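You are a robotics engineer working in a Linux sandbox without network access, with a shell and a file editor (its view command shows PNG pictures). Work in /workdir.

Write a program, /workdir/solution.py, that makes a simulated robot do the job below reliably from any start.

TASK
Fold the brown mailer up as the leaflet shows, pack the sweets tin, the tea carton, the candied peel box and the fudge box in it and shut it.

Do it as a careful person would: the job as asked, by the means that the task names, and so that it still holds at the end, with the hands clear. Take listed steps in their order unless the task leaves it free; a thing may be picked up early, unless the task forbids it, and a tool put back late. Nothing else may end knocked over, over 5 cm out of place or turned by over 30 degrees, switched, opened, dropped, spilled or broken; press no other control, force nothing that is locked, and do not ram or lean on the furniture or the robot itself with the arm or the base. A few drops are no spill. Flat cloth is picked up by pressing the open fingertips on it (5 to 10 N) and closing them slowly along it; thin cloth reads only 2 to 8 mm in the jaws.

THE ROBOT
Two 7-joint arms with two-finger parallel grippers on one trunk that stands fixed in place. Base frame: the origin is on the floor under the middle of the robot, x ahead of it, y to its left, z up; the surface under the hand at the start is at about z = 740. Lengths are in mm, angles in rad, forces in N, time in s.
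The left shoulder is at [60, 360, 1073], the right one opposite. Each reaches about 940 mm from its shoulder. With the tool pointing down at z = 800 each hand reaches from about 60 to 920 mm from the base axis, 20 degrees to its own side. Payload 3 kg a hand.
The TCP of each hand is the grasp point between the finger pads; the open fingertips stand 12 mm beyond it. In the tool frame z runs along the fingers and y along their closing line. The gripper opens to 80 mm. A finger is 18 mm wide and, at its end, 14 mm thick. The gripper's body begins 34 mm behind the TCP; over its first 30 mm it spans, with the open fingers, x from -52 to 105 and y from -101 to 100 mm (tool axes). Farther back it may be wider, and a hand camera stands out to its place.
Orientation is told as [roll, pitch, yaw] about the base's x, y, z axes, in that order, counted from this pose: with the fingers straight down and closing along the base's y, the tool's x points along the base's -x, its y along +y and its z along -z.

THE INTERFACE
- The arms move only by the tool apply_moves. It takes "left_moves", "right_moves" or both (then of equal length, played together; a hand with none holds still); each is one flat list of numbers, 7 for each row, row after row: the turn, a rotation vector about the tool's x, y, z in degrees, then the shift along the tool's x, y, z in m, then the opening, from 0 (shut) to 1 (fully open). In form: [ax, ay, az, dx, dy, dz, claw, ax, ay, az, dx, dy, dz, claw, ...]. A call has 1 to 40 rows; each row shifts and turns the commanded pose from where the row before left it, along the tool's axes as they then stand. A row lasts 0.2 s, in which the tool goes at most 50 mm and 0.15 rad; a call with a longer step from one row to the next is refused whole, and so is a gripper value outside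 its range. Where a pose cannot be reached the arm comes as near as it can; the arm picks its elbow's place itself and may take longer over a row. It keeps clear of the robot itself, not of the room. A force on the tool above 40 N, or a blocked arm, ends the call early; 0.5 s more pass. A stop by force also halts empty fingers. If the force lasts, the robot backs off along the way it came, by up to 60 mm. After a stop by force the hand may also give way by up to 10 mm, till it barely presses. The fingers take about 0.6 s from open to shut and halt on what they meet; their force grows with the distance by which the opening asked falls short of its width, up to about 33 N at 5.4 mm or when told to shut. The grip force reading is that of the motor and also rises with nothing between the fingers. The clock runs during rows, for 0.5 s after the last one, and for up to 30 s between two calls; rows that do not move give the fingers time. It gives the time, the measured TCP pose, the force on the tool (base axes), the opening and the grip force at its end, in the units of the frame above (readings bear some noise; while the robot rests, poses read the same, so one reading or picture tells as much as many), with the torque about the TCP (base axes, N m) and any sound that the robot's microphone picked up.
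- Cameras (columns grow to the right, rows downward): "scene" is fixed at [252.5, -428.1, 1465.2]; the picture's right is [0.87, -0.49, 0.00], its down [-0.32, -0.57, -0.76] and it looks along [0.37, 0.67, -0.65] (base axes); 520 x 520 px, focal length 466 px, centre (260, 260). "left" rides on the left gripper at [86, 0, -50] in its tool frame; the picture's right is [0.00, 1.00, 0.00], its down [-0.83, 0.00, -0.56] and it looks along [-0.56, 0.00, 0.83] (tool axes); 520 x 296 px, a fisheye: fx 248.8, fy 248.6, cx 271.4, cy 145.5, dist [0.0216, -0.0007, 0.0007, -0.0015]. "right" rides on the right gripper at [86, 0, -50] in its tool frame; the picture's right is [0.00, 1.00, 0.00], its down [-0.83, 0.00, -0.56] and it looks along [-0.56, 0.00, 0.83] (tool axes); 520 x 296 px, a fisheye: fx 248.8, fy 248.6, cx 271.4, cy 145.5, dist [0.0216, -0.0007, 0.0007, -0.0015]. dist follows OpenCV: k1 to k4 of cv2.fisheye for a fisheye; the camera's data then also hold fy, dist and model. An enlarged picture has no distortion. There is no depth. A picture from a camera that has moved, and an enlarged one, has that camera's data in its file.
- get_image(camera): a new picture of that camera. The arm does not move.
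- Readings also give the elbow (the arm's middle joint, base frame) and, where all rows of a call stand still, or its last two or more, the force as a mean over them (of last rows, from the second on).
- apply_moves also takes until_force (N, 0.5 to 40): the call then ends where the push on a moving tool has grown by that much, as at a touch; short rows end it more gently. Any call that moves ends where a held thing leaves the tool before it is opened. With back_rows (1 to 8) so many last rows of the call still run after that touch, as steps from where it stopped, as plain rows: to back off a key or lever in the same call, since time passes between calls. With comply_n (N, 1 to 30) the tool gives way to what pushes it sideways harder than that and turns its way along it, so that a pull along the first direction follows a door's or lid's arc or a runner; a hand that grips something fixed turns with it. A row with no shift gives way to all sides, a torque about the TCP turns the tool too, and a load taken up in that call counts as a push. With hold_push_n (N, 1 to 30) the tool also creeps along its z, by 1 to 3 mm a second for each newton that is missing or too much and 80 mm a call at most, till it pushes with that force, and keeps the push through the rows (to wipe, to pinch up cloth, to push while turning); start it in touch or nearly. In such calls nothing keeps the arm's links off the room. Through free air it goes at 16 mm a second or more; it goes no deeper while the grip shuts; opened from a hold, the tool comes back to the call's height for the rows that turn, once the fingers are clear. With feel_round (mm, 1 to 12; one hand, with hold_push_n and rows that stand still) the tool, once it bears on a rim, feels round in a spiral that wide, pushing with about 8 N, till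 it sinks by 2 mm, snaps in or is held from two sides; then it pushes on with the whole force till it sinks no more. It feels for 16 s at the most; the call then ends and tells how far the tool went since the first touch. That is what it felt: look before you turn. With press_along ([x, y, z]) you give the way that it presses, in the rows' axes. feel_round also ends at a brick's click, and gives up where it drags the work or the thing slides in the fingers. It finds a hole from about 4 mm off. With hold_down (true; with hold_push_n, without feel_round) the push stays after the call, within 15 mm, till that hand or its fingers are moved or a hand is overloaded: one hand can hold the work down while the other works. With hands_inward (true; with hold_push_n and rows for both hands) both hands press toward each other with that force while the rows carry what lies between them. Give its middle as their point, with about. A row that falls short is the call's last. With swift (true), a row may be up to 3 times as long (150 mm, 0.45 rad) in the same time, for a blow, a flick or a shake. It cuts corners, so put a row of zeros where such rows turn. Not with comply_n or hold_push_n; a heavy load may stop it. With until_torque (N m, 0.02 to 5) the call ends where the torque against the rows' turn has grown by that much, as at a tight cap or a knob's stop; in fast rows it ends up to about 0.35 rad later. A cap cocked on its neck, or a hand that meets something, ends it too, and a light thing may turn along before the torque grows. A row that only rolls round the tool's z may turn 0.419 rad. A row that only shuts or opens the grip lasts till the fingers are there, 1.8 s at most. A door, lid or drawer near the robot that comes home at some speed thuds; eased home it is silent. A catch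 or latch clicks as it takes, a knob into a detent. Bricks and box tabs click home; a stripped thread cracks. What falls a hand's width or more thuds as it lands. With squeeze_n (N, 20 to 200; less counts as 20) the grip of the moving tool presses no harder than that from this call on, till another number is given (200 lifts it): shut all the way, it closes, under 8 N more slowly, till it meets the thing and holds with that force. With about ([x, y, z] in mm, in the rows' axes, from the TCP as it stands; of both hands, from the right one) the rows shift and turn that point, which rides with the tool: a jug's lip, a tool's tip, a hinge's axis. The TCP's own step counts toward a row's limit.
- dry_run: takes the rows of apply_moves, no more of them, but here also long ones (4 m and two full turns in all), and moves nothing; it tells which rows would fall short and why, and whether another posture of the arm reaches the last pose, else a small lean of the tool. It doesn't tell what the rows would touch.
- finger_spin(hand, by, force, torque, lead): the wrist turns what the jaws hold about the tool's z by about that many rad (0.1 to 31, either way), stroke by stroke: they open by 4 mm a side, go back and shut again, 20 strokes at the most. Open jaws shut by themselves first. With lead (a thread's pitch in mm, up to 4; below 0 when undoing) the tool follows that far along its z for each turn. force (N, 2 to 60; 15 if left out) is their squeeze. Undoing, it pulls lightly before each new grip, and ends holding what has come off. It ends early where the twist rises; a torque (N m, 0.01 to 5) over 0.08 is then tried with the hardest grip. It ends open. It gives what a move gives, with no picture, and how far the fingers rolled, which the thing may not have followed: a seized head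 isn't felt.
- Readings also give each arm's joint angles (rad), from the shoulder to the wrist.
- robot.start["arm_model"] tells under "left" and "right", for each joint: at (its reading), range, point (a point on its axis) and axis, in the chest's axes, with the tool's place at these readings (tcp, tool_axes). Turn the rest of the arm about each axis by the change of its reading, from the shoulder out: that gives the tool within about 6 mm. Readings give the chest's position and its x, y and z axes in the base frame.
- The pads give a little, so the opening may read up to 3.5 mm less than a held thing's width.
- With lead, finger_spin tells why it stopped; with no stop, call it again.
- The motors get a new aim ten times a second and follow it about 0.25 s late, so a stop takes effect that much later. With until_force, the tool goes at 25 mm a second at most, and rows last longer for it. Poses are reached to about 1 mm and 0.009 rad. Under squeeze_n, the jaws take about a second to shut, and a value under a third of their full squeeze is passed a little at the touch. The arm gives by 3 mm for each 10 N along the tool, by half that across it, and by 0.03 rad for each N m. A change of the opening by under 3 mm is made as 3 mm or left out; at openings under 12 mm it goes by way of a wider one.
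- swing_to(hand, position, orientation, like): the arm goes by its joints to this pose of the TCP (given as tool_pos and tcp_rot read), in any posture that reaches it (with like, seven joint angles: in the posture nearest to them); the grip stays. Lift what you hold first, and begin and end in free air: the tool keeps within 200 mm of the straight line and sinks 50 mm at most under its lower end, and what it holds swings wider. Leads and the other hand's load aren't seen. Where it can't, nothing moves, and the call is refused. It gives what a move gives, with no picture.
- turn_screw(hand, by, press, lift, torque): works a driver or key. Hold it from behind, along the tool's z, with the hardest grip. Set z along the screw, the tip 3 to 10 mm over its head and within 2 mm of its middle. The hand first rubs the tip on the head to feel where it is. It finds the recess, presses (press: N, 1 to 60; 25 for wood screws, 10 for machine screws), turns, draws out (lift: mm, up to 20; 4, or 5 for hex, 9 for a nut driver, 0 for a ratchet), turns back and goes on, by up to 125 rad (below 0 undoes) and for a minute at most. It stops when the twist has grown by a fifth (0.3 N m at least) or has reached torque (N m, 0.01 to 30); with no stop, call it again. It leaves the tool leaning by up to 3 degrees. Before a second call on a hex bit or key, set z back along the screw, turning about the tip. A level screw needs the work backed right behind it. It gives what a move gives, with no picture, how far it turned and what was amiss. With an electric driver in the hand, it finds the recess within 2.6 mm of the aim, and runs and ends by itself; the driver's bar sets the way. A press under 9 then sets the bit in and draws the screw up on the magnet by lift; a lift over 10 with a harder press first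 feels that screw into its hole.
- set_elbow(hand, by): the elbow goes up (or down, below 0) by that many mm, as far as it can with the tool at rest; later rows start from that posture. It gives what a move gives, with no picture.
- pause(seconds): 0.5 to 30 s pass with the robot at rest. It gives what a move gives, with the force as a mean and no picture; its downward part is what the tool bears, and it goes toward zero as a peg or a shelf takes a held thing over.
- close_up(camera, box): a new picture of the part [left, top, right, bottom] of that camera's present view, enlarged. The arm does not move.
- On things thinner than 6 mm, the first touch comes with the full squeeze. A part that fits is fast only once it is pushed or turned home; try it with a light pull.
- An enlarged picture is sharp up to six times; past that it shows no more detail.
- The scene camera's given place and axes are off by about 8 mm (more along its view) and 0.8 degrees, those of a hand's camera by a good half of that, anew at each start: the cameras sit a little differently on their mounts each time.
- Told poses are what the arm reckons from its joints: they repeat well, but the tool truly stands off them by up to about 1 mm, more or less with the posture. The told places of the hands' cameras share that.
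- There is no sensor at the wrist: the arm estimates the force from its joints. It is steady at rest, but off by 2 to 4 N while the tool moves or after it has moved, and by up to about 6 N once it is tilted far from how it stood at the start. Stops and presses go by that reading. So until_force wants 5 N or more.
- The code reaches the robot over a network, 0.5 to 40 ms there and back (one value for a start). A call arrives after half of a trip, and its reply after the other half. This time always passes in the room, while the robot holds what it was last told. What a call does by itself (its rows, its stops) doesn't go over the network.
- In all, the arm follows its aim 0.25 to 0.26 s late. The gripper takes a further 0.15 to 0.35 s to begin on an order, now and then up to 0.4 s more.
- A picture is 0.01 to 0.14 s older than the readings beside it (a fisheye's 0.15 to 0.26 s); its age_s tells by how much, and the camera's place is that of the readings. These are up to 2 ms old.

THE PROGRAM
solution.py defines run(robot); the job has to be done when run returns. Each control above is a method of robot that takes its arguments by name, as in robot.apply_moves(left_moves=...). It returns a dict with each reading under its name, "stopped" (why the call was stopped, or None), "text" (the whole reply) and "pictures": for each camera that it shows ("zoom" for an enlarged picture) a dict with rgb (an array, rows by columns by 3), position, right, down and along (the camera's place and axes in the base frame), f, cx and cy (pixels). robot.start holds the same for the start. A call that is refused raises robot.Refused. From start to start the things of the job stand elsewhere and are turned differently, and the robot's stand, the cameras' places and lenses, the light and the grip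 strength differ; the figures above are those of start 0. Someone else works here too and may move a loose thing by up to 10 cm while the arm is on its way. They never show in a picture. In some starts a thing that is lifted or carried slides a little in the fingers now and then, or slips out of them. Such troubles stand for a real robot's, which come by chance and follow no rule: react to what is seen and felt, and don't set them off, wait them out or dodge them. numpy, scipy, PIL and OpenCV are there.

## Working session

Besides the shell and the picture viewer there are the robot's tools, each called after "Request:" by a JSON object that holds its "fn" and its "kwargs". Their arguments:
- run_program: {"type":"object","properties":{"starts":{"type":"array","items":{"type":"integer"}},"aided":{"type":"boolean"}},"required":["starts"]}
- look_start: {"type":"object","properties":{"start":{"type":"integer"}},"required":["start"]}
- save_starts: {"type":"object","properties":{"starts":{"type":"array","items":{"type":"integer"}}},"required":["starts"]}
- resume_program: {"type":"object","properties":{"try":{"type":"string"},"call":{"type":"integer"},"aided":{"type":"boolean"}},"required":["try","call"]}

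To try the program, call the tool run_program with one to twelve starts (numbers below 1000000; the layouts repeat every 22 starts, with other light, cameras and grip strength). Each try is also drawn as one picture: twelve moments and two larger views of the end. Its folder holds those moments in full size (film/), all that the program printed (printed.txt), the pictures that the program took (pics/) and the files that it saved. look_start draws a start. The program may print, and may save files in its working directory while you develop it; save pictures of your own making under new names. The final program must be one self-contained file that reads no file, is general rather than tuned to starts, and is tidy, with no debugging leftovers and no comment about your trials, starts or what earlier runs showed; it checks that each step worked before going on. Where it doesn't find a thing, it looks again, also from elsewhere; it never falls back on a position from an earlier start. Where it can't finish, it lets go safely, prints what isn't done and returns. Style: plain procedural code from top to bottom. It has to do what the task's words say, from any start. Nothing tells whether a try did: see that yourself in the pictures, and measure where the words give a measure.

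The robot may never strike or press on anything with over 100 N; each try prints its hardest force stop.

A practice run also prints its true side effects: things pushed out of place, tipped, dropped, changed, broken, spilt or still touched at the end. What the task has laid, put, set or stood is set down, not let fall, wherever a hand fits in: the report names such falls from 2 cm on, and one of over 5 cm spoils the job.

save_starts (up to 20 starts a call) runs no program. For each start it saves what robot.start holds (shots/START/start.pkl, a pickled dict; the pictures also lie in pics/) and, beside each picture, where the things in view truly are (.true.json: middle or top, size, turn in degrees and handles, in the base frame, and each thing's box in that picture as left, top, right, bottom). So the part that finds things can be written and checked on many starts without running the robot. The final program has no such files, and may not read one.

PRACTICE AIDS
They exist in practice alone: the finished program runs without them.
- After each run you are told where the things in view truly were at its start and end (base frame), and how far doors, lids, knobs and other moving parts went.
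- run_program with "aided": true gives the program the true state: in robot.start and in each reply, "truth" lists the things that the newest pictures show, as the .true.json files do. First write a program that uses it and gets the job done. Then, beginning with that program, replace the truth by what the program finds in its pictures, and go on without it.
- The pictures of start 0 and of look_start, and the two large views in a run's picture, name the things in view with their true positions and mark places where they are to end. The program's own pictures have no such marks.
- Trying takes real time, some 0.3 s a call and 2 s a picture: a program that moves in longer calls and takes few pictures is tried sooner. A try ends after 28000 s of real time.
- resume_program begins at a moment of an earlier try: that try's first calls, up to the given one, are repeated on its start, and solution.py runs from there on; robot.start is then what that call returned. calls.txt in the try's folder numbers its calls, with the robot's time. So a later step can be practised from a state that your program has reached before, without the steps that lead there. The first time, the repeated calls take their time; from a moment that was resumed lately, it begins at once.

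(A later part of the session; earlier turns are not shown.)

```bash
cd /workdir; cat src/b_arms.py
```

```text
# ---------------------------------------------------------------- the arms

def load_arms(start):
    S.arms = {}
    for hand in HANDS:
        arm = SimpleNamespace(**{key: np.array(value, float) for key, value in start['arm_model'][hand].items()})
        arm.axis = unit(arm.axis)
        arm.cross = np.cross(np.eye(3), arm.axis[:, None])
        arm.tool_axes = Rotation.from_matrix(arm.tool_axes.T).as_matrix()
        arm.point, arm.tcp = arm.point + start['chest position'], arm.tcp + start['chest position']
        S.arms[hand] = arm


def forward(hand, joints):
    """For rows of joint angles: the tool's axes and place, and each joint's point and axis."""
    arm = S.arms[hand]
    angles = (joints - arm.at)[..., None, None]
    turns = np.eye(3) + np.sin(angles) * arm.cross + (1 - np.cos(angles)) * (arm.cross @ arm.cross)
    R, t = np.tile(np.eye(3), (len(joints), 1, 1)), np.zeros((len(joints), 3))
    points, axes = np.zeros((2, len(joints), 7, 3))
    for i in range(7):
        points[:, i], axes[:, i] = R @ arm.point[i] + t, R @ arm.axis[i]
        R = R @ turns[:, i]
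        t = points[:, i] - R @ arm.point[i]
    tcp = R @ arm.tcp + t
    slope = np.concatenate([np.cross(axes, tcp[:, None] - points) / 1000, axes], 2)
    return SimpleNamespace(R=R @ arm.tool_axes, tcp=tcp, points=points, axes=axes, slope=slope)


def follow(hand, joints, T, rounds=3):
    """Takes postures to a nearby pose by the least change. Gives them with their shape and what error is left."""
    for _ in range(rounds):
        shape = forward(hand, joints)
        error = np.c_[(T[:3, 3] - shape.tcp) / 1000, 0.5 * np.cross(shape.R, T[:3, :3], axis=-2).sum(2)]
        normal = shape.slope.transpose(0, 2, 1) @ shape.slope + 1e-4 * np.eye(6)
        joints = joints + np.clip((shape.slope @ np.linalg.solve(normal, error[..., None]))[..., 0], -0.5, 0.5)
    return joints, shape, np.linalg.norm(error, axis=1)


def postures(hand, T):
    """The arm's elbow-up postures for one pose."""
    arm = S.arms[hand]
    bearing = np.arctan2(*(T[:2, 3] - arm.point[0, :2])[::-1])
    roll = wrap(SIDE[hand] * (bearing - np.arctan2(-T[1, 0], -T[0, 0])) + np.pi / 4, 2 * np.pi) - np.pi / 4
    joints = np.tile([SIDE[hand] * bearing, 0.5, 0, 2.1, 0, 0.8, roll], (2, 1))
    shape = forward(hand, joints)
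    for pose in dense([Pose(frame(shape.R[0], shape.tcp[0]), 0), Pose(T, 0)], 50, 0.15):
        joints = follow(hand, joints, pose.T, 2)[0]
    low, high = arm.range.T
    found, way, going = [], np.outer((1, -1), np.eye(7)[0]), np.ones(2, bool)
    for _ in range(28):
        joints, shape, error = follow(hand, joints, T)
        going &= shape.points[:, 3, 2] > 1100
        turned = wrap(joints - (low + high) / 2, 2 * np.pi) + (low + high) / 2
        found += list(turned[going & (error < 3e-3) & (np.minimum(turned - low, high - turned) > 0.03).all(1)])
        idle = np.linalg.svd(shape.slope)[0][..., -1]
        way = idle * np.sign((idle * way).sum(1, keepdims=True))
        joints = joints + 0.25 * way
    return np.array(found).reshape(-1, 7)


def hand_balls(R, tcp, gap):
    """Balls that cover a hand: their middles and radii."""
    balls = [(0, k * (gap / 2 + out), up, radius) for k in (-1, 1) for out, up, radius in ((7, 10, 10), (13, 32, 14))]
    balls += [(0, y, up, radius) for y in (-76, -38, 0, 38, 76) for up, radius in ((73, 28), (100, 31))]
    balls += [(89, 0, 78, 24), (58, 0, 110, 22), (-41, 0, 76, 20), (-36, 36, 146, 30), (-36, -36, 146, 30)]
    balls = np.array(balls + [(0, 0, up, 48) for up in (160, 205, 255)])
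    local = balls[:, :3] * (1, 1, -1) + (0, 0, 12)
    return local @ np.swapaxes(R, -1, -2) + tcp[..., None, :], balls[:, 3]


def arm_balls(hand, shape):
    """Balls that cover an arm from the middle of its upper arm to its wrist."""
    shoulder, elbow, wrist = (shape.points[:, i] for i in (1, 3, 5))
    along, bracket = unit(elbow - wrist), SIDE[hand] * shape.axes[:, 5]
    balls = [((shoulder + 2 * elbow) / 3, 70), (elbow + 45 * shape.axes[:, 3], 68), (elbow - 45 * shape.axes[:, 3], 68)]
    balls += [(wrist + up * along + out * bracket, radius) for up, out, radius in (
        (300, 0, 62), (220, 0, 60), (150, 65, 42), (80, 82, 38), (0, 70, 52), (0, 0, 54))]
    return np.stack([ball[0] for ball in balls], 1), np.array([ball[1] for ball in balls], float)


def whole_arm(hand, shape, gap):
    parts = arm_balls(hand, shape), hand_balls(shape.R, shape.tcp, gap)
    return np.concatenate([part[0] for part in parts], 1), np.concatenate([part[1] for part in parts])


def joints_now(hand):
    return np.array([S.reply[f'{hand}_joint angles']])


def arm_now(hand):
    middles, radii = whole_arm(hand, forward(hand, joints_now(hand)), S.gap[hand])
    return middles[0], radii


def room_gap(points):
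    """How far points are from the wall and from what stands on the table."""
    gap = np.full(points.shape[:-1], 300.0)
    if S.layers:
        cells = np.clip((seen_from(S.table, points)[..., :2] - MAP_CORNER) / CELL + 0.5, 0, np.array(MAP_SHAPE) - 1)
        i, j = np.moveaxis(cells.astype(int), -1, 0)
        for height, distance in S.layers.values():
            gap = np.minimum(gap, np.hypot(distance[i, j], np.maximum(0, points[..., 2] - TABLE - height)))
    return gap


def crowding(hand, mailer=None, company=True):
    """A function that tells for rows of balls how far they cut into the margin that all else should be given."""
    card = cKDTree(surface(mailer or S.mailer))
    others, other_radii = arm_now(OTHER[hand])

    def depth(middles, radii):
        gap = np.minimum(np.minimum(room_gap(middles), card.query(middles)[0]), middles[..., 2] - TABLE + 10)
        if company:
            apart = np.linalg.norm(middles[..., None, :] - others, axis=-1) - other_radii
            gap = np.minimum(gap, apart.min(-1) - 5)
        return np.maximum(0, 28 + radii - gap).max(-1)
    return depth


def strain(hand, joints, path, depth):
    """For each starting posture, the worst that a path in the base frame asks of the arm. Under 1 is easy."""
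    low, high = S.arms[hand].range.T
    worst = np.zeros(len(joints))
    for pose in path:
        before = joints
        joints, shape, error = follow(hand, joints, pose.T)
        elbow = shape.points[:, 3]
        inward = np.minimum(170 + SIDE[hand] * elbow[:, 1], 330 - np.hypot(elbow[:, 0], elbow[:, 1]))
        costs = (40 * (np.maximum(0, 0.3 - np.minimum(joints - low, high - joints)) ** 2).sum(1),
                 10 * np.maximum(0, np.abs(joints - before).max(1) - 0.2), 400 * np.maximum(0, error - 0.003),
                 10 * np.maximum(0, 0.75 - joints[:, 3]) ** 2,
                 (np.maximum(0, inward) / 70) ** 2, (np.maximum(0, 1130 - elbow[:, 2]) / 80) ** 2,
                 (np.maximum(0, -SIDE[hand] * elbow[:, 1] - 430) / 90) ** 2,
                 (depth(*arm_balls(hand, shape)) / 15) ** 2)
        worst = np.maximum(worst, sum(costs))
    return worst


def ranked_postures(hand, path, mailer=None, company=True):
    """The postures in which the arm can begin a path, each with its strain, the easiest first."""
    poses = dense([moved(place(mailer), pose) for pose in path])
    joints = postures(hand, poses[0].T)
    if not len(joints):
        return []
    costs = strain(hand, joints, poses, crowding(hand, mailer, company))
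    return sorted(zip(costs, joints), key=lambda option: option[0])


def ease(hand, path, mailer=None, company=True):
    options = ranked_postures(hand, path, mailer, company)
    return options[0][0] if options else np.inf


def measured(hand):
    R = Rotation.from_euler('xyz', S.reply[f'{hand}_tcp_rot']).as_matrix() @ DOWN
    return frame(R, S.reply[f'{hand}_tool_pos'])


def here(hand):
    """The pose that the hand was last told, in the mailer's frame."""
    return Pose(within(S.aim[hand]), S.gap[hand])


def wait(seconds):
    S.reply = S.robot.pause(seconds=seconds)


def row(a, b):
    change = np.linalg.inv(a.T) @ b.T
    spin = Rotation.from_matrix(change[:3, :3]).as_rotvec(degrees=True)
    return [float(v) for v in (*spin, *change[:3, 3] / 1000, np.clip(b.gap / 80, 0, 1))]


def move(paths, step=40, spin=0.14, touch=None):
    """Takes hands along their paths together, step mm a row. With touch (N), tells whether one met something."""
    poses = {hand: [Pose(S.aim[hand], S.gap[hand])] for hand in paths}
    for i in range(max(map(len, paths.values()))):
        goals = {hand: moved(place(), path[min(i, len(path) - 1)]) for hand, path in paths.items()}
        count = max(steps_between(poses[hand][-1].T, goals[hand].T, step, spin) for hand in paths)
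        for hand in paths:
            poses[hand] += between(poses[hand][-1], goals[hand], count)
    for first in range(0, len(poses[hand]) - 1, 40):
        part = {hand: poses[hand][first:first + 41] for hand in paths}
        rows = {f'{hand}_moves': sum(map(row, part[hand], part[hand][1:]), []) for hand in paths}
        S.reply = S.robot.apply_moves(**rows, **({'until_force': touch} if touch else {}))
        S.clicks += str(S.reply.get('heard')).count('click')
        for hand in paths:
            S.aim[hand], S.gap[hand] = part[hand][-1]
        if S.reply['stopped']:
            return halt(part)
        for hand in paths:
            short = np.linalg.norm(measured(hand)[:3, 3] - S.aim[hand][:3, 3])
            if short > 6 + 0.7 * np.linalg.norm(S.reply[f'{hand}_force']):
                S.aim[hand] = measured(hand)
                raise Trouble(f'the {hand} hand fell short by {short:.0f} mm')
    return False


def halt(poses):
    """Takes note of where a call was stopped. A touch that was asked for is no trouble."""
    why = S.reply['stopped']
    touched = 'as was asked' in why
    for hand in HANDS:
        S.aim[hand] = measured(hand)
        if hand in poses:
            nearest = min(dense(poses[hand], 0.5), key=lambda p: np.linalg.norm((p.T - S.aim[hand])[:3, 3]))
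            S.gap[hand] = nearest.gap
            if touched:
                S.aim[hand] = nearest.T
    if touched:
        return True
    raise (Slip if 'left the tool' in why else Trouble)(why.split(';')[0])


def grip(hand, gap=0):
    """Opens or shuts the fingers in place. Gives the opening that they reach."""
    move({hand: [opened(here(hand), gap)] * 2})
    return S.reply[f'{hand}_opening']


def climb(hand, joints, T, heights):
    """The postures that an arm takes as its tool goes straight up, and how far it can go."""
    steps = [joints]
    low, high = S.arms[hand].range.T
    for height in heights[1:]:
        joints, _, error = follow(hand, joints, frame(np.eye(3), (0, 0, height)) @ T)
        if error[0] > 0.004 or (np.minimum(joints - low, high - joints) < 0.05).any():
            break
        steps.append(joints)
    return np.vstack(steps)


def routes(hand, goal, T, gap, depth):
    """Ways from here to a posture: up, across by the joints and down. Each with its cost and its two heights."""
    heights = np.arange(0, 281, 40)
    ends = climb(hand, joints_now(hand), S.aim[hand], heights), climb(hand, goal[None], T, heights)
    near = [depth(*whole_arm(hand, forward(hand, end), width)) for end, width in zip(ends, (S.gap[hand], gap))]
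    allowed = max(near[0][0], near[1][0])
    for i in range(0, len(ends[0]), 2):
        for j in range(0, len(ends[1]), 2):
            across = np.linspace(ends[0][i], ends[1][j], 4 + int(np.abs(ends[0][i] - ends[1][j]).max() / 0.08))
            worst = depth(*whole_arm(hand, forward(hand, across), S.gap[hand]))
            lifts = max(near[0][:i + 1].max(), near[1][:j + 1].max())
            cost = (np.maximum(worst.max(), lifts - allowed) / 12) ** 2 + worst.mean() / 8
            yield cost + 0.02 * (i + j) + 0.04 * np.abs(across[-1] - across[0]).sum(), heights[i], heights[j], ends[1][j]


def stage(hand, path, limit=12):
    """Brings a hand to the beginning of a path, in the posture that suits the whole of it."""
    T, depth = place() @ path[0].T, crowding(hand)
    options = [(cost + route[0], *route[1:]) for cost, joints in ranked_postures(hand, path)[:6] if cost < limit
               for route in routes(hand, joints, T, path[0].gap, depth)]
    for cost, rise, drop, joints in sorted(options, key=lambda option: option[0])[:4]:
        if cost > limit + 8:
            break
        if rise:
            move({hand: [shifted(here(hand), z=rise)]}, 48)
        top = frame(np.eye(3), (0, 0, drop)) @ T
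        try:
            S.reply = S.robot.swing_to(hand=hand, position=top[:3, 3].tolist(), like=joints.tolist(),
                                       orientation=Rotation.from_matrix(top[:3, :3] @ DOWN).as_euler('xyz').tolist())
        except S.robot.Refused:
            continue
        S.aim[hand] = top
        if S.reply['stopped']:
            halt({})
        if drop or S.gap[hand] != path[0].gap:
            move({hand: [opened(here(hand), path[0].gap), path[0]]}, 48)
        return
    raise Trouble(f'the {hand} hand has no clear way to its next place')
```

```bash
cd /workdir; cat src/c_see.py src/d_room.py src/y_main.py
```

```text
# ---------------------------------------------------------------- pictures

def make_view(camera, picture):
    """A picture with its colours split into hue, set right for the camera's cast, and brightness."""
    log = np.log(picture['rgb'].astype(np.float32) + 8)
    hue = cv2.GaussianBlur(log[..., (0, 2)] - log[..., 1:2], (0, 0), 0.6)
    light = log.mean(2)
    if camera not in S.cast:
        S.cast[camera] = np.median(hue[(np.abs(hue).max(2) < 0.22) & (light > 4.1)], 0) - TABLE_HUE / 4
    usable = cv2.erode((light > 2.7).astype(np.float32), np.ones((3, 3)))
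    if camera in HANDS:
        for u, v, reach in ((picture['cx'] + k * (18 + 1.2 * S.gap[camera]), 243, 40) for k in (-1, 1)):
            cv2.circle(usable, (int(u), v), reach, 0, -1)
        usable[245:] = 0
    view = SimpleNamespace(camera=camera, picture=picture, hue=(hue - S.cast[camera]).astype(np.float32),
                           light=light, usable=usable, likeness={},
                           axes=np.array([picture[k] for k in ('right', 'down', 'along')]).T)
    for hand in set(HANDS) - {camera}:
        middles, radii = arm_now(hand)
        ahead = seen_from(eye(view), middles)
        sizes = 1.15 * picture['f'] * radii / np.maximum(ahead[:, 2], radii)
        for pixel, size, depth in zip(project(view, middles), sizes, ahead[:, 2]):
            if depth > 60:
                cv2.circle(usable, (int(pixel[0]), int(pixel[1])), int(size), 0, -1)
    return view


def take(camera, points=None):
    """A new view; the scene camera's is enlarged to the given points."""
    if points is None:
        return make_view(camera, S.robot.get_image(camera=camera)['pictures'][camera])
    pixels = project(S.scene, points)
    size = S.scene.light.shape[::-1]
    half = min(np.ptp(pixels, axis=0).max() / 2 + 15, min(size) / 2)
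    middle = np.clip((pixels.min(0) + pixels.max(0)) / 2, half, np.array(size) - half)
    box = [int(v) for v in (*(middle - half), *(middle + half))]
    return make_view(camera, S.robot.close_up(camera=camera, box=box)['pictures']['zoom'])


def likeness(view, name):
    """How much each pixel has the colour of the card or of one of the goods, from 0 to 1."""
    if name not in view.likeness:
        line = (GOODS[name][1] if name in GOODS else CARD_HUE) - TABLE_HUE
        size = np.linalg.norm(line)
        along = (view.hue - TABLE_HUE) @ line / size ** 2
        across = np.abs((view.hue - TABLE_HUE) @ (line[1], -line[0])) / size ** 2
        if name in GOODS:
            like = np.clip(along / 0.6, 0, 1) * np.clip(3 - 8 * across / (np.abs(along) + 0.2), 0, 1)
        else:
            like = np.clip(np.minimum(along, 6 - 2.5 * along), 0, 1) * np.clip(3 - 6 * across, 0, 1)
        view.likeness[name] = like.astype(np.float32)
    return view.likeness[name]


def eye(view, mounts=None):
    """The camera's frame, with the error of its mount taken out."""
    error = (mounts or S.mounts)[view.camera]
    T = frame(view.axes, view.picture['position'])
    return T @ frame(rx(error[3]) @ ry(error[4]) @ rz(error[5]), error[:3])


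def project(view, points, mounts=None):
    picture = view.picture
    p = seen_from(eye(view, mounts), points)
    radius = np.hypot(p[..., 0], p[..., 1]) + 1e-9
    angle = np.arctan2(radius, p[..., 2])
    if picture.get('model') == 'fisheye':
        bent = np.minimum(angle, 1.5)
        bent = bent * (1 + sum(k * bent ** (2 * i + 2) for i, k in enumerate(picture['dist'])))
    else:
        bent = np.tan(np.minimum(angle, 1.5))
    focal = np.array([picture['f'], picture.get('fy', picture['f'])])
    return p[..., :2] * (bent / radius)[..., None] * focal + (picture['cx'] - 0.5, picture['cy'] - 0.5)


def sample(image, pixels):
    return cv2.remap(image, np.atleast_3d(pixels).reshape(len(pixels), -1, 2).astype(np.float32), None,
                     cv2.INTER_LINEAR)


def first_hit(frames, origin, rays):
    """For each ray, how far it goes till it meets one of the pieces."""
    nearest = np.full(len(rays), np.inf)
    for name, T in frames.items():
        piece = SLABS[name]
        start, ways = seen_from(T, origin), rays @ T[:3, :3]
        far = (piece.half - start[2]) / np.where(np.abs(ways[:, 2]) < 1e-6, 1e-6, ways[:, 2])
        inside = ((start[:2] + far[:, None] * ways[:, :2]) @ piece.normals.T < piece.limits + 0.5).all(1)
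        nearest = np.where(inside & (far > 0), np.minimum(nearest, far), nearest)
    return nearest


def rim(view, state, only=None):
    """The edges of a thing as a view would show them: points, outward ways, and which are its silhouette."""
    frames = pieces(state)
    origin = eye(view)[:3, 3]
    names, local, points, ways = [], [], [], []
    for name in only or frames:
        piece, T = SLABS[name], frames[name]
        start = seen_from(T, origin)
        way = unit(np.cross(piece.tangents, piece.points - start))
        way *= np.sign(np.cross(piece.tangents, (0, 0, 1))[:, None] @ way[..., None] + 1e-9)[:, 0]
        edge = piece.points + np.sign(way) * (0, 0, piece.half)
        names += [name] * len(edge)
        local.append(edge)
        points.append(carry(T, edge))
        ways.append(way @ T[:3, :3].T)
    names, local, points, ways = np.array(names), np.vstack(local), np.vstack(points), np.vstack(ways)
    depth = np.linalg.norm(points - origin, axis=1)
    pixels = project(view, points)
    across = project(view, points + ways) - pixels
    scale = np.linalg.norm(across, axis=1)
    beyond = first_hit(frames, origin, unit(points + 4 * ways - origin))
    shown = (first_hit(frames, origin, unit(points - origin)) > depth - 6) & (scale > 0.05)
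    shown &= sample(view.usable, pixels)[:, 0] > 0.9
    return SimpleNamespace(names=names[shown], local=local[shown], pixels=pixels[shown], scale=scale[shown],
                           across=unit(across[shown]), free=np.isinf(beyond[shown]),
                           step=np.abs(beyond - depth)[shown] > 12)


def measure(view, state, reach):
    """Where the picture has the silhouette's edges, searched within reach of where the state puts them."""
    edges = rim(view, state)
    pixels, across, scale = edges.pixels[edges.free], edges.across[edges.free], edges.scale[edges.free]
    if not len(pixels):
        return None
    span = np.maximum(reach * scale, 2.5)[:, None]
    offsets = np.arange(-int(span.max()) - 4, int(span.max()) + 5)
    along = pixels[:, None] + offsets[:, None] * across[:, None]
    profile = sample(likeness(view, state['name']), along)
    drop = ndimage.correlate1d(profile, np.array([1, 1, 1, 0, -1, -1, -1]) / 3, mode='nearest')
    drop *= ndimage.minimum_filter1d(sample(view.usable, along), 7) > 0.9
    best = np.argmax(drop * np.exp(-0.5 * (offsets / span) ** 2) * (np.abs(offsets) <= span), 1)
    for _ in range(3):
        best = np.clip(best, 1, len(offsets) - 2)
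        a, b, c = around = np.array([drop[np.arange(len(best)), best + k] for k in (-1, 0, 1)])
        peak, best = best, best + around.argmax(0) - 1
    shift = offsets[peak] + np.clip(0.5 * (a - c) / np.minimum(a - 2 * b + c, -1e-3), -0.5, 0.5)
    return SimpleNamespace(view=view, names=edges.names[edges.free], local=edges.local[edges.free], scale=scale,
                           across=across, found=pixels + shift[:, None] * across, weight=np.where(b > 0.2, b, 0))


def misfit(marks, state, mounts):
    """How many pixels each measured edge lies off the model."""
    frames = pieces(state)
    errors = []
    for mark in marks:
        points = np.zeros_like(mark.local)
        for name, T in frames.items():
            points[mark.names == name] = carry(T, mark.local[mark.names == name])
        errors.append(((project(mark.view, points, mounts) - mark.found) * mark.across).sum(1))
    return np.concatenate(errors)


def fit(views, state, spread, reaches=(12, 6, 3, 2), cameras=()):
    """Fits a thing's outline to the pictures. Spread names what is free, and how uncertain it is.

    The mounts of the given cameras are fitted along with it. Gives the new state and how many mm of the
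    outline the pictures bear out, with the share of the outline in view that this is.
    """
    keys = list(spread)
    sigma = np.concatenate([list(spread.values())] + [[6] * 3 + [0.6] * 3 if camera == 'scene' else
                                                      [3.5] * 3 + [0.4] * 3 for camera in cameras])

    def unpack(x):
        values = x * sigma
        mounts = dict(zip(cameras, values[len(keys):].reshape(-1, 6)))
        return {**state, **{key: state.get(key, 0) + v for key, v in zip(keys, values)}}, {**S.mounts, **mounts}

    x = np.concatenate([np.zeros(len(keys))] + [S.mounts[camera] for camera in cameras]) / sigma
    for reach in reaches:
        now, S.mounts = unpack(x)
        marks = [mark for mark in (measure(view, now, reach) for view in views) if mark]
        if not marks:
            return state, 0, 0
        weight, scale = (np.concatenate([getattr(mark, key) for mark in marks]) for key in ('weight', 'scale'))
        error = misfit(marks, *unpack(x))
        slope = np.array([misfit(marks, *unpack(x + 0.01 * e)) - error for e in np.eye(len(x))]).T / 0.01
        for _ in range(4):
            trust = weight / (1 + (error / np.maximum(0.7, reach * scale / 3)) ** 2) / 9
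            change = -np.linalg.solve(slope.T * trust @ slope + np.eye(len(x)), slope.T @ (trust * error) + x)
            x, error = x + change, error + slope @ change
    now, S.mounts = unpack(x)
    good = (weight > 0) & (np.abs(error) < np.maximum(1.2, 1.5 * scale))
    return now, 5 * good.sum(), good.mean()


def table_grid(T, x_range, y_range, cell, z=0):
    """Points over a part of the table, as rows along the frame's x and columns along its y."""
    x, y = np.meshgrid(np.arange(*x_range, cell), np.arange(*y_range, cell), indexing='ij')
    return carry(T, np.dstack([x, y, np.full(x.shape, z)]))


def from_above(views, images, points):
    """The mean of the views' images at the given points, and how many views show each point."""
    total = count = 0
    for view, image in zip(views, images):
        pixels = project(view, points)
        shown = sample(view.usable, pixels) > 0.9
        total, count = total + shown * sample(image.astype(np.float32), pixels), count + shown
    return total / np.maximum(count, 1), count


def footprint(state, T, x_range, y_range, cell):
    """A mask of what a thing covers, on the grid of table_grid."""
    mask = np.zeros((len(np.arange(*x_range, cell)), len(np.arange(*y_range, cell))), np.uint8)
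    for name, piece in pieces(state).items():
        corners = SLABS[name].corners
        corners = seen_from(T, carry(piece, np.c_[corners, np.zeros(len(corners))]))[:, :2]
        cv2.fillPoly(mask, [np.int32(16 * (corners - (x_range[0], y_range[0]))[:, ::-1] / cell)], 1, shift=4)
    return mask


def search_blank(views):
    """The place where the flat blank's outline best matches the card colour, anywhere in front of the robot."""
    cell, half, x_range, y_range = 6, 330, (-100, 1350), (-1050, 1050)
    base = flat(0, 0, 0)
    card, count = from_above(views, [likeness(view, 'mailer') ** 2 for view in views],
                             table_grid(base, x_range, y_range, cell, 3))
    card = ((card - 0.5) * (count > 0)).astype(np.float32)
    best = -np.inf
    for yaw in range(0, 360, 4):
        state = dict(name='mailer', x=0, y=0, yaw=yaw)
        mask = footprint(state, base, (-half, half), (-half, half), cell)
        template = 2.0 * mask - cv2.dilate(mask, np.ones((11, 11)))
        _, score, _, (j, i) = cv2.minMaxLoc(cv2.matchTemplate(card, template.astype(np.float32), cv2.TM_CCORR))
        if score > best:
            best = score
            found = {**state, 'x': x_range[0] + half + i * cell, 'y': y_range[0] + half + j * cell, 'yaw': wrap(yaw)}
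    return found


# ---------------------------------------------------------------- the room

def find_table(views):
    """The table's frame: its origin on the front edge, where the floor's colour ends, and x across that edge."""
    cell, x_range, y_range = 5, (-100, 1000), (-900, 900)
    points = table_grid(flat(0, 0, 0), x_range, y_range, cell)
    bare = cv2.dilate(footprint(S.mailer, flat(0, 0, 0), x_range, y_range, cell), np.ones((9, 9))) == 0
    slopes = np.zeros((2, *bare.shape))
    for view in views:
        floor, shown = from_above([view], [np.minimum(1, 2 * likeness(view, 'mailer'))], points)
        slopes += np.gradient(cv2.GaussianBlur(floor, (0, 0), 1)) * ndimage.binary_erosion(bare & (shown > 0), None, 3)
    best = -np.inf
    for yaw in np.arange(-75, 75, 0.5):
        way = np.array(cs(yaw))
        bins = np.maximum(0, points[..., :2] @ way / 3).astype(int)
        drop = ndimage.gaussian_filter1d(np.bincount(bins.ravel(), -np.tensordot(way, slopes, 1).ravel()), 2)
        drop = drop[40:int(way @ (S.mailer['x'], S.mailer['y']) / 3)]
        if len(drop) and drop.max() > best:
            best, table = drop.max(), flat(*way * (3 * (np.argmax(drop) + 40.5)), yaw)
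    return table


def wall_lines(views, first):
    points = table_grid(S.table, (15, 420), (first, first + 500), 2)
    lines = []
    for view in views:
        evidence = 0
        for image, weight in ((view.light, 1), (view.hue[..., 0] - view.hue[..., 1], 2)):
            values, shown = from_above([view], [image], points)
            slope = np.gradient(ndimage.gaussian_filter1d(values, 1.2, axis=1), axis=1)
            shown = ndimage.binary_erosion(shown > 0, np.ones((1, 11)))
            evidence += weight * np.abs((np.clip(slope, -0.02, 0.02) * shown).mean(0))
        lines.append(evidence)
    return np.array(lines)


def easiest(hand, paths, bias=0.3):
    """Of paths in order of preference, the one that suits the arm best."""
    best, chosen = np.inf, paths[0]
    for i, path in enumerate(paths):
        if bias * i < best:
            cost = ease(hand, path) + bias * i
            if cost < best:
                best, chosen = cost, path
    return chosen


def look_from(hand, pose):
    """Takes a hand to a pose, or as near to it as suits its arm."""
    shoulder = seen_from(place(), S.arms[hand].point[0])
    way = unit((shoulder - pose.T[:3, 3]) * (1, 1, 0))
    stage(hand, easiest(hand, [[shifted(pose, *way * pull)] for pull in (0, 60, -60, 120, -120, 180)]))


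def survey():
    """Finds the blank and looks at the table from several sides, which also shows how the cameras sit."""
    views = [make_view(camera, picture) for camera, picture in S.robot.start['pictures'].items()]
    S.scene = next(view for view in views if view.camera == 'scene')
    S.mailer = search_blank(views)
    S.mailer = fit(views, S.mailer, dict(x=30, y=30, yaw=10), (30, 20, 12, 6, 3), CAMERAS)[0]
    middle = carry(place(), (0, 55, 0))
    ahead = within(flat(*middle[:2], np.degrees(np.arctan2(middle[1], middle[0])) * 0.8 - 96))
    for where in (lambda side: tips(side * 170, -170, 340, 0, -19, gap=80),
                  lambda side: tips(side * 190, -30, 230, side * 90, gap=80)):
        for hand in sorted(HANDS, key=lambda hand: np.linalg.norm(S.aim[hand][:2, 3] - middle[:2])):
            look_from(hand, moved(ahead, where(SIDE[hand])))
        wait(0.5)
        views += [take(hand) for hand in HANDS]
    views.append(take('scene', surface(S.mailer)))
    return views


def begin(robot):
    S.robot, S.reply, S.clicks, S.cast, S.layers = robot, robot.start, 0, {}, {}
    S.mounts = {camera: np.zeros(6) for camera in CAMERAS}
    S.aim = {hand: measured(hand) for hand in HANDS}
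    S.gap = {hand: S.reply[f'{hand}_opening'] for hand in HANDS}
    load_arms(robot.start)
```

```bash
cd /workdir; cat dev/ops.py dev/ops2.py
```

```text
OTHER={'left':'right','right':'left'}
SG={'left':-1,'right':1}
def ang(name):
    return angles().get(name)
def look():
    G.robot.get_image(camera='scene'); 
def up(h,dz):
    T=G.cmd[h].copy(); T[2,3]+=dz; return T
def back(h,d,T=None):
    return (G.cmd[h] if T is None else T)@T_of(np.eye(3),[0,0,-d])
def park(h,z=230):
    return mp(SG[h]*180,0,z,SG[h]*60)
def wall_grip(h,x,th=90,lean=0,d=38,dz=0):
    c,s=cs(th)
    return mp(x,-59-d*c,1.5+d*s+dz,SG[h]*90,90-th,SG[h]*lean)
def edge(th,L=61.5):
    c,sn=cs(th); return -59-L*c-1.5*sn, 1.5+L*sn-1.5*c
def front_lift(H='left'):
    L=OTHER[H]; s=SG[H]
    hold=lambda dz,dy=0: mp(s*60,45+dy,3+9*np.sin(np.radians(25))+dz,s*90,0,s*25)
    pin=lambda y,z: mp(-s*60,y-14,z,-s*90)
    move(**{H:hold(80),L:pin(-126,80)},claw={H:80,L:0})
    move(**{H:hold(5),L:pin(-126,5)},step=20)
    move(**{H:hold(-10,-2),L:pin(-126,-3)},step=2.5); st('hold')
    z0=tip(L)[2]
    move(**{L:[pin(-126,z0-0.8),pin(-120.5,z0-0.8),pin(-120.5+8,z0-2)],H:[hold(-10,-2),hold(-10,-2),hold(-10,-5)]},step=1.5); st('pre')
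    for ths in ((5,10,15,20),(25,30,35),(40,45,50)):
        P=[]
        for th in ths:
            ye,ze=edge(th,61.5-np.interp(th,(0,50),(8,6)))
            P.append(pin(ye,z0-1.5+ze))
        move(**{L:P},step=5); st(f'th{th}')
    move(**{L:[pin(-112,45),pin(-128,35),pin(-128,3)],H:hold(-8,-2)},step=15); st('rel')
    P=[]
    for th in (10,15,20,30,40,50,60,70,80,88):
        ye,ze=edge(th); P.append(pin(ye+np.interp(th,(10,40,90),(2,4,4)),z0+max(2,ze-12)))
    move(**{L:P},step=6); st(f'th{th}')
    move(**{L:pin(-112,55)},step=15); st('rel')
    move(**{H:hold(30),L:pin(-125,100)},step=20); st('up')
    move(**{H:[hold(150),park(H)],L:pin(-100,150)})
def front_twist(h,th0,x):
    if th0<45: raise Abort()
    g=lambda th,dz=0: wall_grip(h,x,th,0,38,dz)
    move(**{h:[back(h,70,g(th0)),g(th0)]},claw=40,step=25); st('at')
    move(**{h:[g(th0)]*4},claw=0); st('grip')
    move(**{h:[g(90,-1.5),g(105,-1.5),g(114,-1.5)]},turn=0.08); st('twist')
    move(**{h:[g(100,-1),g(90,0)]},turn=0.08); st('back')
    move(**{h:[g(90)]*3},claw=40); st('open')
def about(T,p,R):
    """turn pose T by box-frame rotation R about box-frame point p"""
    p=np.array(p,float); return G.B@T_of(R,p-R@p)@np.linalg.inv(G.B)@T
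def rep(tag,*names):
    a=angles(); print(tag,G.r['clock'],{n:a.get(n) for n in names})
def ear_pose(h,al,sy,rho=38,z=28,tx=0,lean=10):
    s=SG[h]; c,sn=cs(al)
    e=np.array([c,-sy*sn]); n=np.array([sn,sy*c])
    p=np.array([90,sy*59])+rho*e+(1.5+9*abs(n[0])+14*abs(n[1]))*n
    return mp(s*p[0],p[1],z,s*90,tx,s*lean)
def front_ear(h,top=150):
    P=lambda al: ear_pose(h,al,-1,tx=10*min(1,max(al,0)/90))
    move(**{h:[back(h,70,P(-12)),P(-12)]},claw=0,step=30); st('ear0')
    move(**{h:[P(a) for a in np.arange(0,top+1,15)]},step=12); st('ear1')
    G.r=G.robot.pause(seconds=4)
    move(**{h:[P(top-20),P(top-45),P(top-70),up(h,0)@np.eye(4)][:3]},step=15); st('ear2')
    move(**{h:back(h,70)})
def side_pose(h,uA,z,w,y=-8,ty=0):
    """uA: pad plane of the inner finger"""
    return (mp(SG[h]*(uA+w/2),y,z,0,0,SG[h]*ty),w)
def cam(h):
    r=G.robot.get_image(camera=h); im=r['pictures'][h]['rgb']; G.r['truth']=r.get('truth',[])
    G.ims.append(np.vstack([im,np.zeros((520-296,520,3),np.uint8)]) if any(i.shape[0]==520 for i in G.ims) else im)
def side_wall(h,hold):
    H=OTHER[h]; s=SG[h]
    A=lambda u,z,w=0,**k: side_pose(h,u,z,w,**k)
    def arc(th,w=0,r=126,low=10,ty=15):
        c,sn=cs(th); u=93+r*c+1.5*sn; z=1.5+r*sn
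        c2,s2=cs(ty); d=14+w/2
        return (mp(s*(u+d*c2-low*s2),-8,z-d*s2-low*c2,0,0,s*ty),w)
    rolled=about(hold,[-s*93,0,0],ry(-s*14))
    move(**{h:[A(232,120),A(234,18,ty=15)],H:[rolled,rolled]},step=30); cam(H); st('rolled')
    move(**{h:[A(224,20,ty=15),arc(16)],H:[rolled,hold]},step=5); cam(H); st('engaged')
    move(**{h:[arc(t) for t in (24,32,40)]},step=12); cam(H); st('40')
    move(**{h:[arc(50,10),arc(60,25),arc(70,44,ty=8),arc(80,44,low=25,ty=0)]},step=12); cam(H); st('80')
    move(**{h:[A(109,88,44)]},step=12); cam(H); st('raised')
    move(**{h:[A(98,84,44),A(89,78,44)]},step=5); cam(H); st('over1')
    move(**{h:[A(80,70,44),A(72,66,44)]},step=5); cam(H); st('over2')
    move(**{h:[A(64,60,44),A(62,42,44)]},step=6); cam(H); st('down')
    move(**{h:[A(67.5,27,44)]},step=6); cam(H); st('down2')
    for w in (30,20,14,11):
        move(**{h:[A(89.5-w/2,27,w)]*3}); st(f'w{w}')
    cam(H)
    move(**{h:[A(89.5-15,27,30)]*3}); st('open')
    move(**{h:[A(89.5-15,90,30)]},step=20); cam(H); st('away')
def press_pose(h,x,y,dz,dy=0,lean=25):
    s=SG[h]
    return mp(x,y+dy,3+9*np.sin(np.radians(lean))+dz,s*90,0,s*lean)
def front_pad(H='left'):
    L=OTHER[H]; s=SG[H]
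    hold=lambda dz,dy=0: press_pose(H,s*60,45,dz,dy)
    def pad(y,z,w=80,tx=4,lean=0):
        c,sn=cs(tx); return (mp(-s*55,y+w/2*c,z+w/2*sn,-s*90,tx,-s*lean),w)
    move(**{H:hold(80),L:pad(-127,80)},claw={H:80,L:80})
    move(**{H:hold(5),L:pad(-127,6)},step=20)
    move(**{H:hold(-8,-2),L:pad(-127,-1.5)},step=2.5); st('hold')
    z0=tip(L)[2]-40*np.sin(np.radians(4))
    move(**{L:[pad(-127,z0-0.5),pad(-120.5,z0-0.5),pad(-120.5+4,z0-1)],H:[hold(-8,-2),hold(-8,-2),hold(-8,-4)]},step=1.5); st('pre')
    for ths in ((5,10,15),(20,25,30),(35,40,45)):
        P=[]
        for th in ths:
            ye,ze=edge(th,61.5-4)
            P.append(pad(ye,z0-1+ze))
        move(**{L:P},step=5); st(f'th{th}')
    P=[]
    for th,w,low,tx,lean in ((55,60,6,4,5),(65,45,10,3,10),(75,30,13,2,15),(85,16,15,0,20)):
        ye,ze=edge(th); P.append(pad(ye,ze-low,w,tx,lean))
    g=wall_grip(L,-s*55,90,25,46)
    move(**{L:P+[(g,10),(g,0),(g,0)],H:hold(-6,-2)},step=10); st('grip')
    move(**{H:hold(30)},step=20); st('up')
    move(**{H:[hold(100),park(H)]})
def twist(L,top=122):
    s=SG[L]
    g=lambda th,dz=0: wall_grip(L,s*55,th,25,46,dz)
    move(**{L:[g(90,-2),g(105,-2),g(top,-2)]},turn=0.1); cam(L); st('twist')
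    G.r=G.robot.pause(seconds=3)
    move(**{L:[g(105,-2),g(90,0)]},turn=0.1); st('back')
def base_pose(L,th,phi):
    s=SG[L]
    return about(wall_grip(L,s*55,phi,25,46),[0,59,1.5],rx(-th))
def raise_base(L,top=58):
    H=OTHER[L]; s=SG[H]
    hold=lambda dz,dy=0: press_pose(H,s*50,137,dz,dy)
    move(**{H:[hold(100),hold(5)]},claw=80,step=30)
    move(**{H:[hold(-5,-2)]},step=2.5); st('press')
    f=lambda th: base_pose(L,th,np.interp(th,(0,30,60),(90,65,58)))
    move(**{L:[f(t) for t in np.linspace(10,top,6)]},step=15); cam(L); st('raised')
    G.r=G.robot.pause(seconds=1.5)
    move(**{L:[f(t) for t in np.linspace(top-10,0,6)]},step=15); st('lowered')
    move(**{H:[hold(3),mp(s*50,110,60,s*90,0,s*25),mp(s*70,60,130,s*90,0,s*25)]},step=15); cam(H); st('free')
def refresh():
    G.r['truth']=G.robot.get_image(camera='scene').get('truth',[])
def unfold():
    T=G.cmd['left'].copy(); T[0,3]=max(T[0,3],450); T[1,3]=min(T[1,3],380)
    move(left=T,step=45)
def byaw(): return np.degrees(np.arctan2(G.B[1,0],G.B[0,0]))
def drag(h,x,y,yaw):
    g=lambda dz=0: wall_grip(h,SG[h]*40,90,15,42,dz)
    move(**{h:[(back(h,60,g()),50),(g(),50)]},step=30)
    move(**{h:[g()]*2},claw=0); st('grip')
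    B0=G.B.copy(); setB(x,y,yaw); B1=G.B.copy(); P=[]
    for t in np.linspace(0,1,7)[1:]:
        piv=T_of(np.eye(3),[0,55,0]); G.B=interp(B0@piv,B1@piv,t)@np.linalg.inv(piv); P.append(g())
    move(**{h:P},step=20,turn=0.1); refresh(); st('dragged')
    move(**{h:[g()]*2},claw=50)
    move(**{h:[(back(h,70),80)]},step=30); refresh(); st('up')
def flap_hold(h,dz,x=200):
    return mp(SG[h]*x,0,3+dz,SG[h]*90)
def pad_pose(h,x,d,y,z,tx):
    """lower edge of the pad of the finger on side d (-1 front, +1 back) at y,z; tx>0 leans outward"""
    c,sn=cs(tx); return mp(x,y-d*40*c,z+40*sn,SG[h]*90,-d*tx)
def hinge_pt(d,r,th):
    c,sn=cs(th); return d*(59+r*c+1.5*sn), 1.5+r*sn-1.5*c
def front_a(h):
    H=OTHER[h]; x=SG[h]*30
    P=lambda y,z,tx=-0.7: mp(x,y-9*cs(tx)[0],z-9*cs(tx)[1],0,tx)
    hold=lambda dz,dy=0: mp(0,12+dy,3+9*cs(15)[1]+dz,180,-15)
    move(**{H:hold(80),h:P(-127,80)},claw={H:80,h:0},step=45)
    move(**{H:hold(5),h:P(-127,5)},step=25)
    move(**{H:hold(-8,-2),h:P(-127,-1.5)},step=2.5)
    z0=max(tip(h)[2],-0.5)+1.6
    e=-120
    move(**{h:[P(-127,z0),P(-127,z0),P(e,z0)]},step=2)
    for i in range(8):
        f=-(G.B[:3,:3].T@G.r[h+'_force'])[1]
        if f>8: break
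        e+=min(2,(9.5-f)/1.8); move(**{h:P(e,z0)},step=0.8)
    dy=tip(h)[1]+9+120.5; ov=e+120.5-dy; st(f'fed {e:.1f} {ov:.1f}')
    move(**{h:[P(e+0.5,z0+7)]},step=1); st('lift')
    def A(th):
        y,z=hinge_pt(-1,61.5-ov,th); return P(y+dy,z+z0,np.interp(th,(15,50),(-0.7,8)))
    move(**{h:[A(t) for t in range(10,31,5)]},step=1.4); st('30')
    move(**{h:[A(t) for t in range(35,56,5)]},step=2); st('55')
    move(**{h:[P(-112,42,8),P(-130,35),P(-135,70)],H:[hold(-7,-2),hold(-7,-2),hold(60)]},step=15); st('rel')
def pin(h,x,y,z,lean=20):
    return mp(x,y-14,z+9*cs(lean)[1],SG[h]*90,0,SG[h]*lean)
def front_b(h,top=145):
    H=OTHER[h]; P=lambda y,z: pin(h,SG[h]*55,y,z)
    hold=lambda dz: press_pose(H,SG[H]*60,90,dz,0,18)
    move(**{h:[P(-128,60),P(-126,4)],H:[hold(60),hold(5)]},step=30)
    move(**{H:hold(-6)},step=3); st('hold2')
    Q=[]
    for th in (10,15,20,30,40,50,60,70,80,90):
        y,z=hinge_pt(-1,61.5,th); Q.append(P(y+np.interp(th,(10,40),(2,3)),max(4,z-13)))
    move(**{h:Q[:5]},step=4); st('40')
    move(**{h:Q[5:]},step=8); st('90')
    C=lambda th: P(*hinge_pt(-1,49,th))
    move(**{h:[C(t) for t in np.linspace(100,top,5)]},step=8); st('top')
    G.r=G.robot.pause(seconds=4)
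    move(**{h:[C(t) for t in np.linspace(top-15,75,4)]},step=15); st('rel')
    move(**{h:up(h,70),H:hold(100)},step=30); refresh(); st('up')
    if ang('front wall')<70: raise Abort()
def fgrip(h,th=90,dz=0,x=55,lean=20): return wall_grip(h,SG[h]*x,th,lean,44,dz)
def grip_front(h):
    move(**{h:[(back(h,60,fgrip(h)),50),(fgrip(h),50)]},step=30)
    move(**{h:[fgrip(h)]*2},claw=0); st('grip')
def let_go(h):
    move(**{h:[G.cmd[h]]*2},claw=50)
    move(**{h:[(back(h,70),80)]},step=30)
def slide(h,x,y,yaw):
    B0=G.B.copy(); setB(x,y,yaw); B1=G.B.copy(); P=[]
    for t in np.linspace(0,1,7)[1:]:
        piv=T_of(np.eye(3),[0,55,0]); G.B=interp(B0@piv,B1@piv,t)@np.linalg.inv(piv); P.append(fgrip(h))
    move(**{h:P},step=20,turn=0.1); refresh(); st('dragged')
def crease_back(h,top=58):
    H=OTHER[h]
    hold=lambda dz,dy=0: press_pose(H,SG[H]*55,137,dz,dy,18)
    move(**{H:[hold(100),hold(5)]},claw=80,step=40)
    move(**{H:[hold(-5,-2)]},step=3); st('press')
    f=lambda th: about(fgrip(h,np.interp(th,(0,40,60),(90,70,68))),[0,59,1.5],rx(-th))
    move(**{h:[f(t) for t in np.linspace(10,top,6)]},step=15); st('raised'); snap(0,0,50,130)
    G.r=G.robot.pause(seconds=1.5)
    move(**{h:[f(t) for t in np.linspace(top-10,0,6)]},step=15); st('lowered')
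    move(**{H:[hold(3),mp(SG[H]*60,115,50,SG[H]*90,0,SG[H]*18),mp(SG[H]*150,60,90,SG[H]*90)]},step=15); refresh(); st('free')
    move(**{H:[flap_hold(H,40),flap_hold(H,5)]},step=30)
    move(**{H:flap_hold(H,-5)},step=3); st('hold2')
    let_go(h)
def back3(h,x=0,top=150):
    H=OTHER[h]; P=lambda y,z,tx=0: pad_pose(h,x,1,y,z,tx)
    move(**{h:[mp(x,0,150,SG[h]*90),P(310,150),P(305,40)]},claw=80,step=45); refresh(); st('behind'); snap(0,100,50,130)
    def A(th):
        y,z=hinge_pt(1,235,th); return P(y,max(z-20,30))
    for ths in ((10,15,20,25),(30,37,45,55),(65,75,90)):
        move(**{h:[A(t) for t in ths]},step=15); st(f'th{ths[-1]}')
    C=lambda th: P(*hinge_pt(1,215,th),0)
    move(**{h:[C(t) for t in np.linspace(100,top,6)]},step=25); st('top'); snap(0,0,50,130)
    G.r=G.robot.pause(seconds=4)
    move(**{h:[C(t) for t in np.linspace(top-10,75,7)]},step=30); st('rel')
    move(**{h:up(h,60),H:flap_hold(H,100)},step=30); refresh(); st('up'); snap(0,0,50,130)
def edge_pose(x,y,z,tx):
    """closed finger in line, its rear lower edge at y,z, leaning toward the front by tx"""
    c,s=cs(tx); return mp(x,y-9*c,z-9*s,0,tx)
def front_wall(h='right',top=145):
    H=OTHER[h]; x=SG[h]*38
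    hold=lambda dz,dy=0: mp(SG[H]*25,20+dy,3+9*cs(24)[1]+dz,180,-24)
    def P(th,feed,low=12):
        tx=np.interp(th,(0,60,130),(12,15,32)); c,s=cs(tx)
        if th<90-tx:
            y,z=hinge_pt(-1,61.5-feed,th); return edge_pose(x,y+low*s,z-low*c,tx)
        return edge_pose(x,*hinge_pt(-1,61.5-feed-low,th),tx)
    move(**{H:hold(80),h:edge_pose(x,-128,80,12)},claw={H:80,h:0},step=45)
    move(**{H:hold(5),h:edge_pose(x,-128,5,12)},step=25)
    move(**{H:hold(-6,-2),h:P(0,-6,13)},step=4); st('hold')
    move(**{h:[P(0,2),P(6,4),P(15,4)]},step=2); st('15')
    move(**{h:[P(t,4) for t in (25,35,45)]},step=4); st('45')
    move(**{h:[P(t,f) for t,f in ((55,3),(65,2),(75,1),(90,0))]},step=8); st('90')
    move(**{h:[P(t,0) for t in np.linspace(100,top,5)]},step=8); st('top'); snap(0,-30,50,90)
    G.r=G.robot.pause(seconds=4)
    move(**{h:[P(t,0) for t in np.linspace(top-15,75,4)]},step=15); st('rel')
    move(**{h:up(h,70),H:hold(100)},step=30); refresh(); st('up')
def back_wall(h='left',x=-20,top=150):
    H=OTHER[h]; P=lambda y,z,tx=0: pad_pose(h,x,1,y,z,tx)
    move(**{h:[P(290,150),P(305,100),P(303,20)]},claw=80,step=45); refresh(); st('behind'); snap(0,150,50,130)
    def A(th):
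        y,z=hinge_pt(1,233,th); return P(y,z-12)
    for ths in ((8,15,20),(25,30,37,45),(55,65,75)):
        move(**{h:[A(t) for t in ths]},step=10); refresh(); st(f'th{ths[-1]}')
    snap(0,100,100,130)
def back_wall(h='left',x=-20,top=151):
    H=OTHER[h]; P=lambda y,z,tx=0: pad_pose(h,x,1,y,z,tx)
    move(**{h:[P(290,150),P(305,100),P(303,20)]},claw=80,step=45); refresh(); st('behind')
    def A(th):
        y,z=hinge_pt(1,233,th); return P(y,z-12)
    for ths in ((8,15,20),(25,30,37,45),(55,65,75)):
        move(**{h:[A(t) for t in ths]},step=12); refresh(); st(f'th{ths[-1]}')
    C=lambda th: P(*hinge_pt(1,215,th),0)
    move(**{h:[C(t) for t in np.linspace(90,130,5)]},step=25); refresh(); st('130')
    move(**{h:[C(t) for t in np.linspace(140,top,2)]},step=15); refresh(); st('top'); snap(0,0,50,130)
    G.r=G.robot.pause(seconds=4)
    move(**{h:[C(t) for t in np.linspace(top-10,70,7)]},step=30); st('rel')
    move(**{h:up(h,60)},step=30); refresh(); st('up'); snap(0,0,50,130)
def back_wall(h='left',x=-30,top=141):
    def P(y,z,tx=0):
        c,s=cs(tx); return mp(x,y+9*c,z-9*s,0,-tx)
    move(**{h:[P(285,120),P(302,80),P(302,4)]},claw=0,step=45); refresh(); st('behind')
    def A(th):
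        y,z=hinge_pt(1,232,th); return P(y,max(4,z-np.interp(th,(8,15,35,60),(20,20,12,16))),np.interp(th,(10,40),(0,8)))
    for ths in ((5,10,15,20),(25,30,37,45),(55,65,75)):
        move(**{h:[A(t) for t in ths]},step=12); refresh(); st(f'th{ths[-1]}')
    C=lambda r,th,tx: P(*hinge_pt(1,r,th),tx)
    move(**{h:[C(217,90,8),C(217,105,10),C(215,118,20),C(200,128,28)]},step=25); refresh(); st('128'); snap(0,0,50,130)
    move(**{h:[C(140,133,28),C(85,136,28)]},step=20); refresh(); st('slid')
    move(**{h:[C(85,top,25)]},step=5); refresh(); st('top'); snap(0,0,50,130)
    G.r=G.robot.pause(seconds=4)
    move(**{h:[C(140,132,28),C(200,128,28),C(215,118,20),C(217,105,10),C(217,90,8),C(220,72,8)]},step=30); st('rel')
    move(**{h:up(h,60)},step=30); refresh(); st('up'); snap(0,0,50,130)
def refresh():
    G.r['truth']=G.robot.get_image(camera='scene').get('truth',[])
def fold_frame(s,d,wall,al):
    """frame of an ear (side s, d=+1 back, -1 front): origin, along, up, outward normal"""
    c,sn=cs(wall); upv=np.array([0,d*c,sn]); out=np.array([0,d*sn,-c]); ca,sa=cs(al); ex=np.array([s,0,0.])
    return np.array([s*90,d*59,1.5]), ca*ex-sa*out, upv, sa*ex+ca*out
def ear_touch(s,d,al,wall,rho,z,yaw,lean,side,w):
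    R=rz(s*yaw)@rx(lean)@ry(-s*side)@rz(90)@R0
    o,e,u,n=fold_frame(s,d,wall,al)
    C=o+rho*e+(z-1.5)*u+1.5*n
    if w==0: f=C+n*(9*abs(n@R[:,0])+14*abs(n@R[:,1])+8*max(0,n@R[:,2])); f[2]=z
    else:
        f=C+n*(9*abs(n@R[:,0])+7*abs(n@R[:,1])+8*max(0,n@R[:,2])); f[2]=z
        f-=R[:,1]*np.sign(R[:2,1]@[s,1])*(w/2+7)
    return G.B@T_of(R,f-12*R[:,2])
def back_ear_path(h,top=135):
    s=SG[h]; A=(-20,20,40,60,80,100,135)
    def P(al):
        I=lambda v: np.interp(al,A,v)
        return ear_touch(s,1,al,I((77,88,88,86,84,82,80)),I((46,44,44,44,44,44,44)),I((35,36,37,37,37,37,36)),I((60,54,45,34,28,22,15)),I((33,32,30,25,20,15,14)),I((-2,-6,-10,-17,-18,-17,-15)),80)
    return [shift(P(-20),s*60,0,110),shift(P(-20),s*22,0,40)],[P(-20)],[P(a) for a in (-10,0,10,20,30,40)],[P(a) for a in np.linspace(55,top,6)],[P(a) for a in np.linspace(top-15,70,4)]+[back(h,60,P(70))]
def back_ear(h):
    s=SG[h]; p=back_ear_path(h); stage(h,sum(p,[]))
    move(**{h:p[0]},claw=80,step=45)
    move(**{h:p[1]},step=15); refresh(); st('be0'); snap(s*100,50,60,80)
    move(**{h:p[2]},step=10); refresh(); st('be40'); snap(s*100,50,60,80)
    move(**{h:p[3]},step=12); refresh(); st('betop'); snap(s*100,50,60,80)
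    G.r=G.robot.pause(seconds=4)
    move(**{h:p[4]},step=20); refresh(); st('be rel')
def front_ear_path(h,top=140):
    s=SG[h]; P=lambda al: ear_touch(s,-1,al,np.interp(al,(-15,20,90,top),(74,88,84,78)),np.interp(al,(20,60),(45,42)),30,90,10,10,80)
    return [back(h,70,P(-15)),P(-15)],[P(a) for a in np.linspace(0,top,10)],[P(a) for a in np.linspace(top-15,70,4)]+[back(h,70,P(70))]
def front_ear(h):
    s=SG[h]; p=front_ear_path(h); stage(h,sum(p,[]))
    move(**{h:p[0]},claw=80,step=30); refresh(); st('fe0')
    move(**{h:p[1]},step=12); refresh(); st('fetop'); snap(s*100,-20,60,80)
    G.r=G.robot.pause(seconds=4)
    move(**{h:p[2]},step=20); refresh(); st('fe rel')
def shift(T,x,y,z): return T_of(np.eye(3),G.B[:3,:3]@[x,y,z])@T
```

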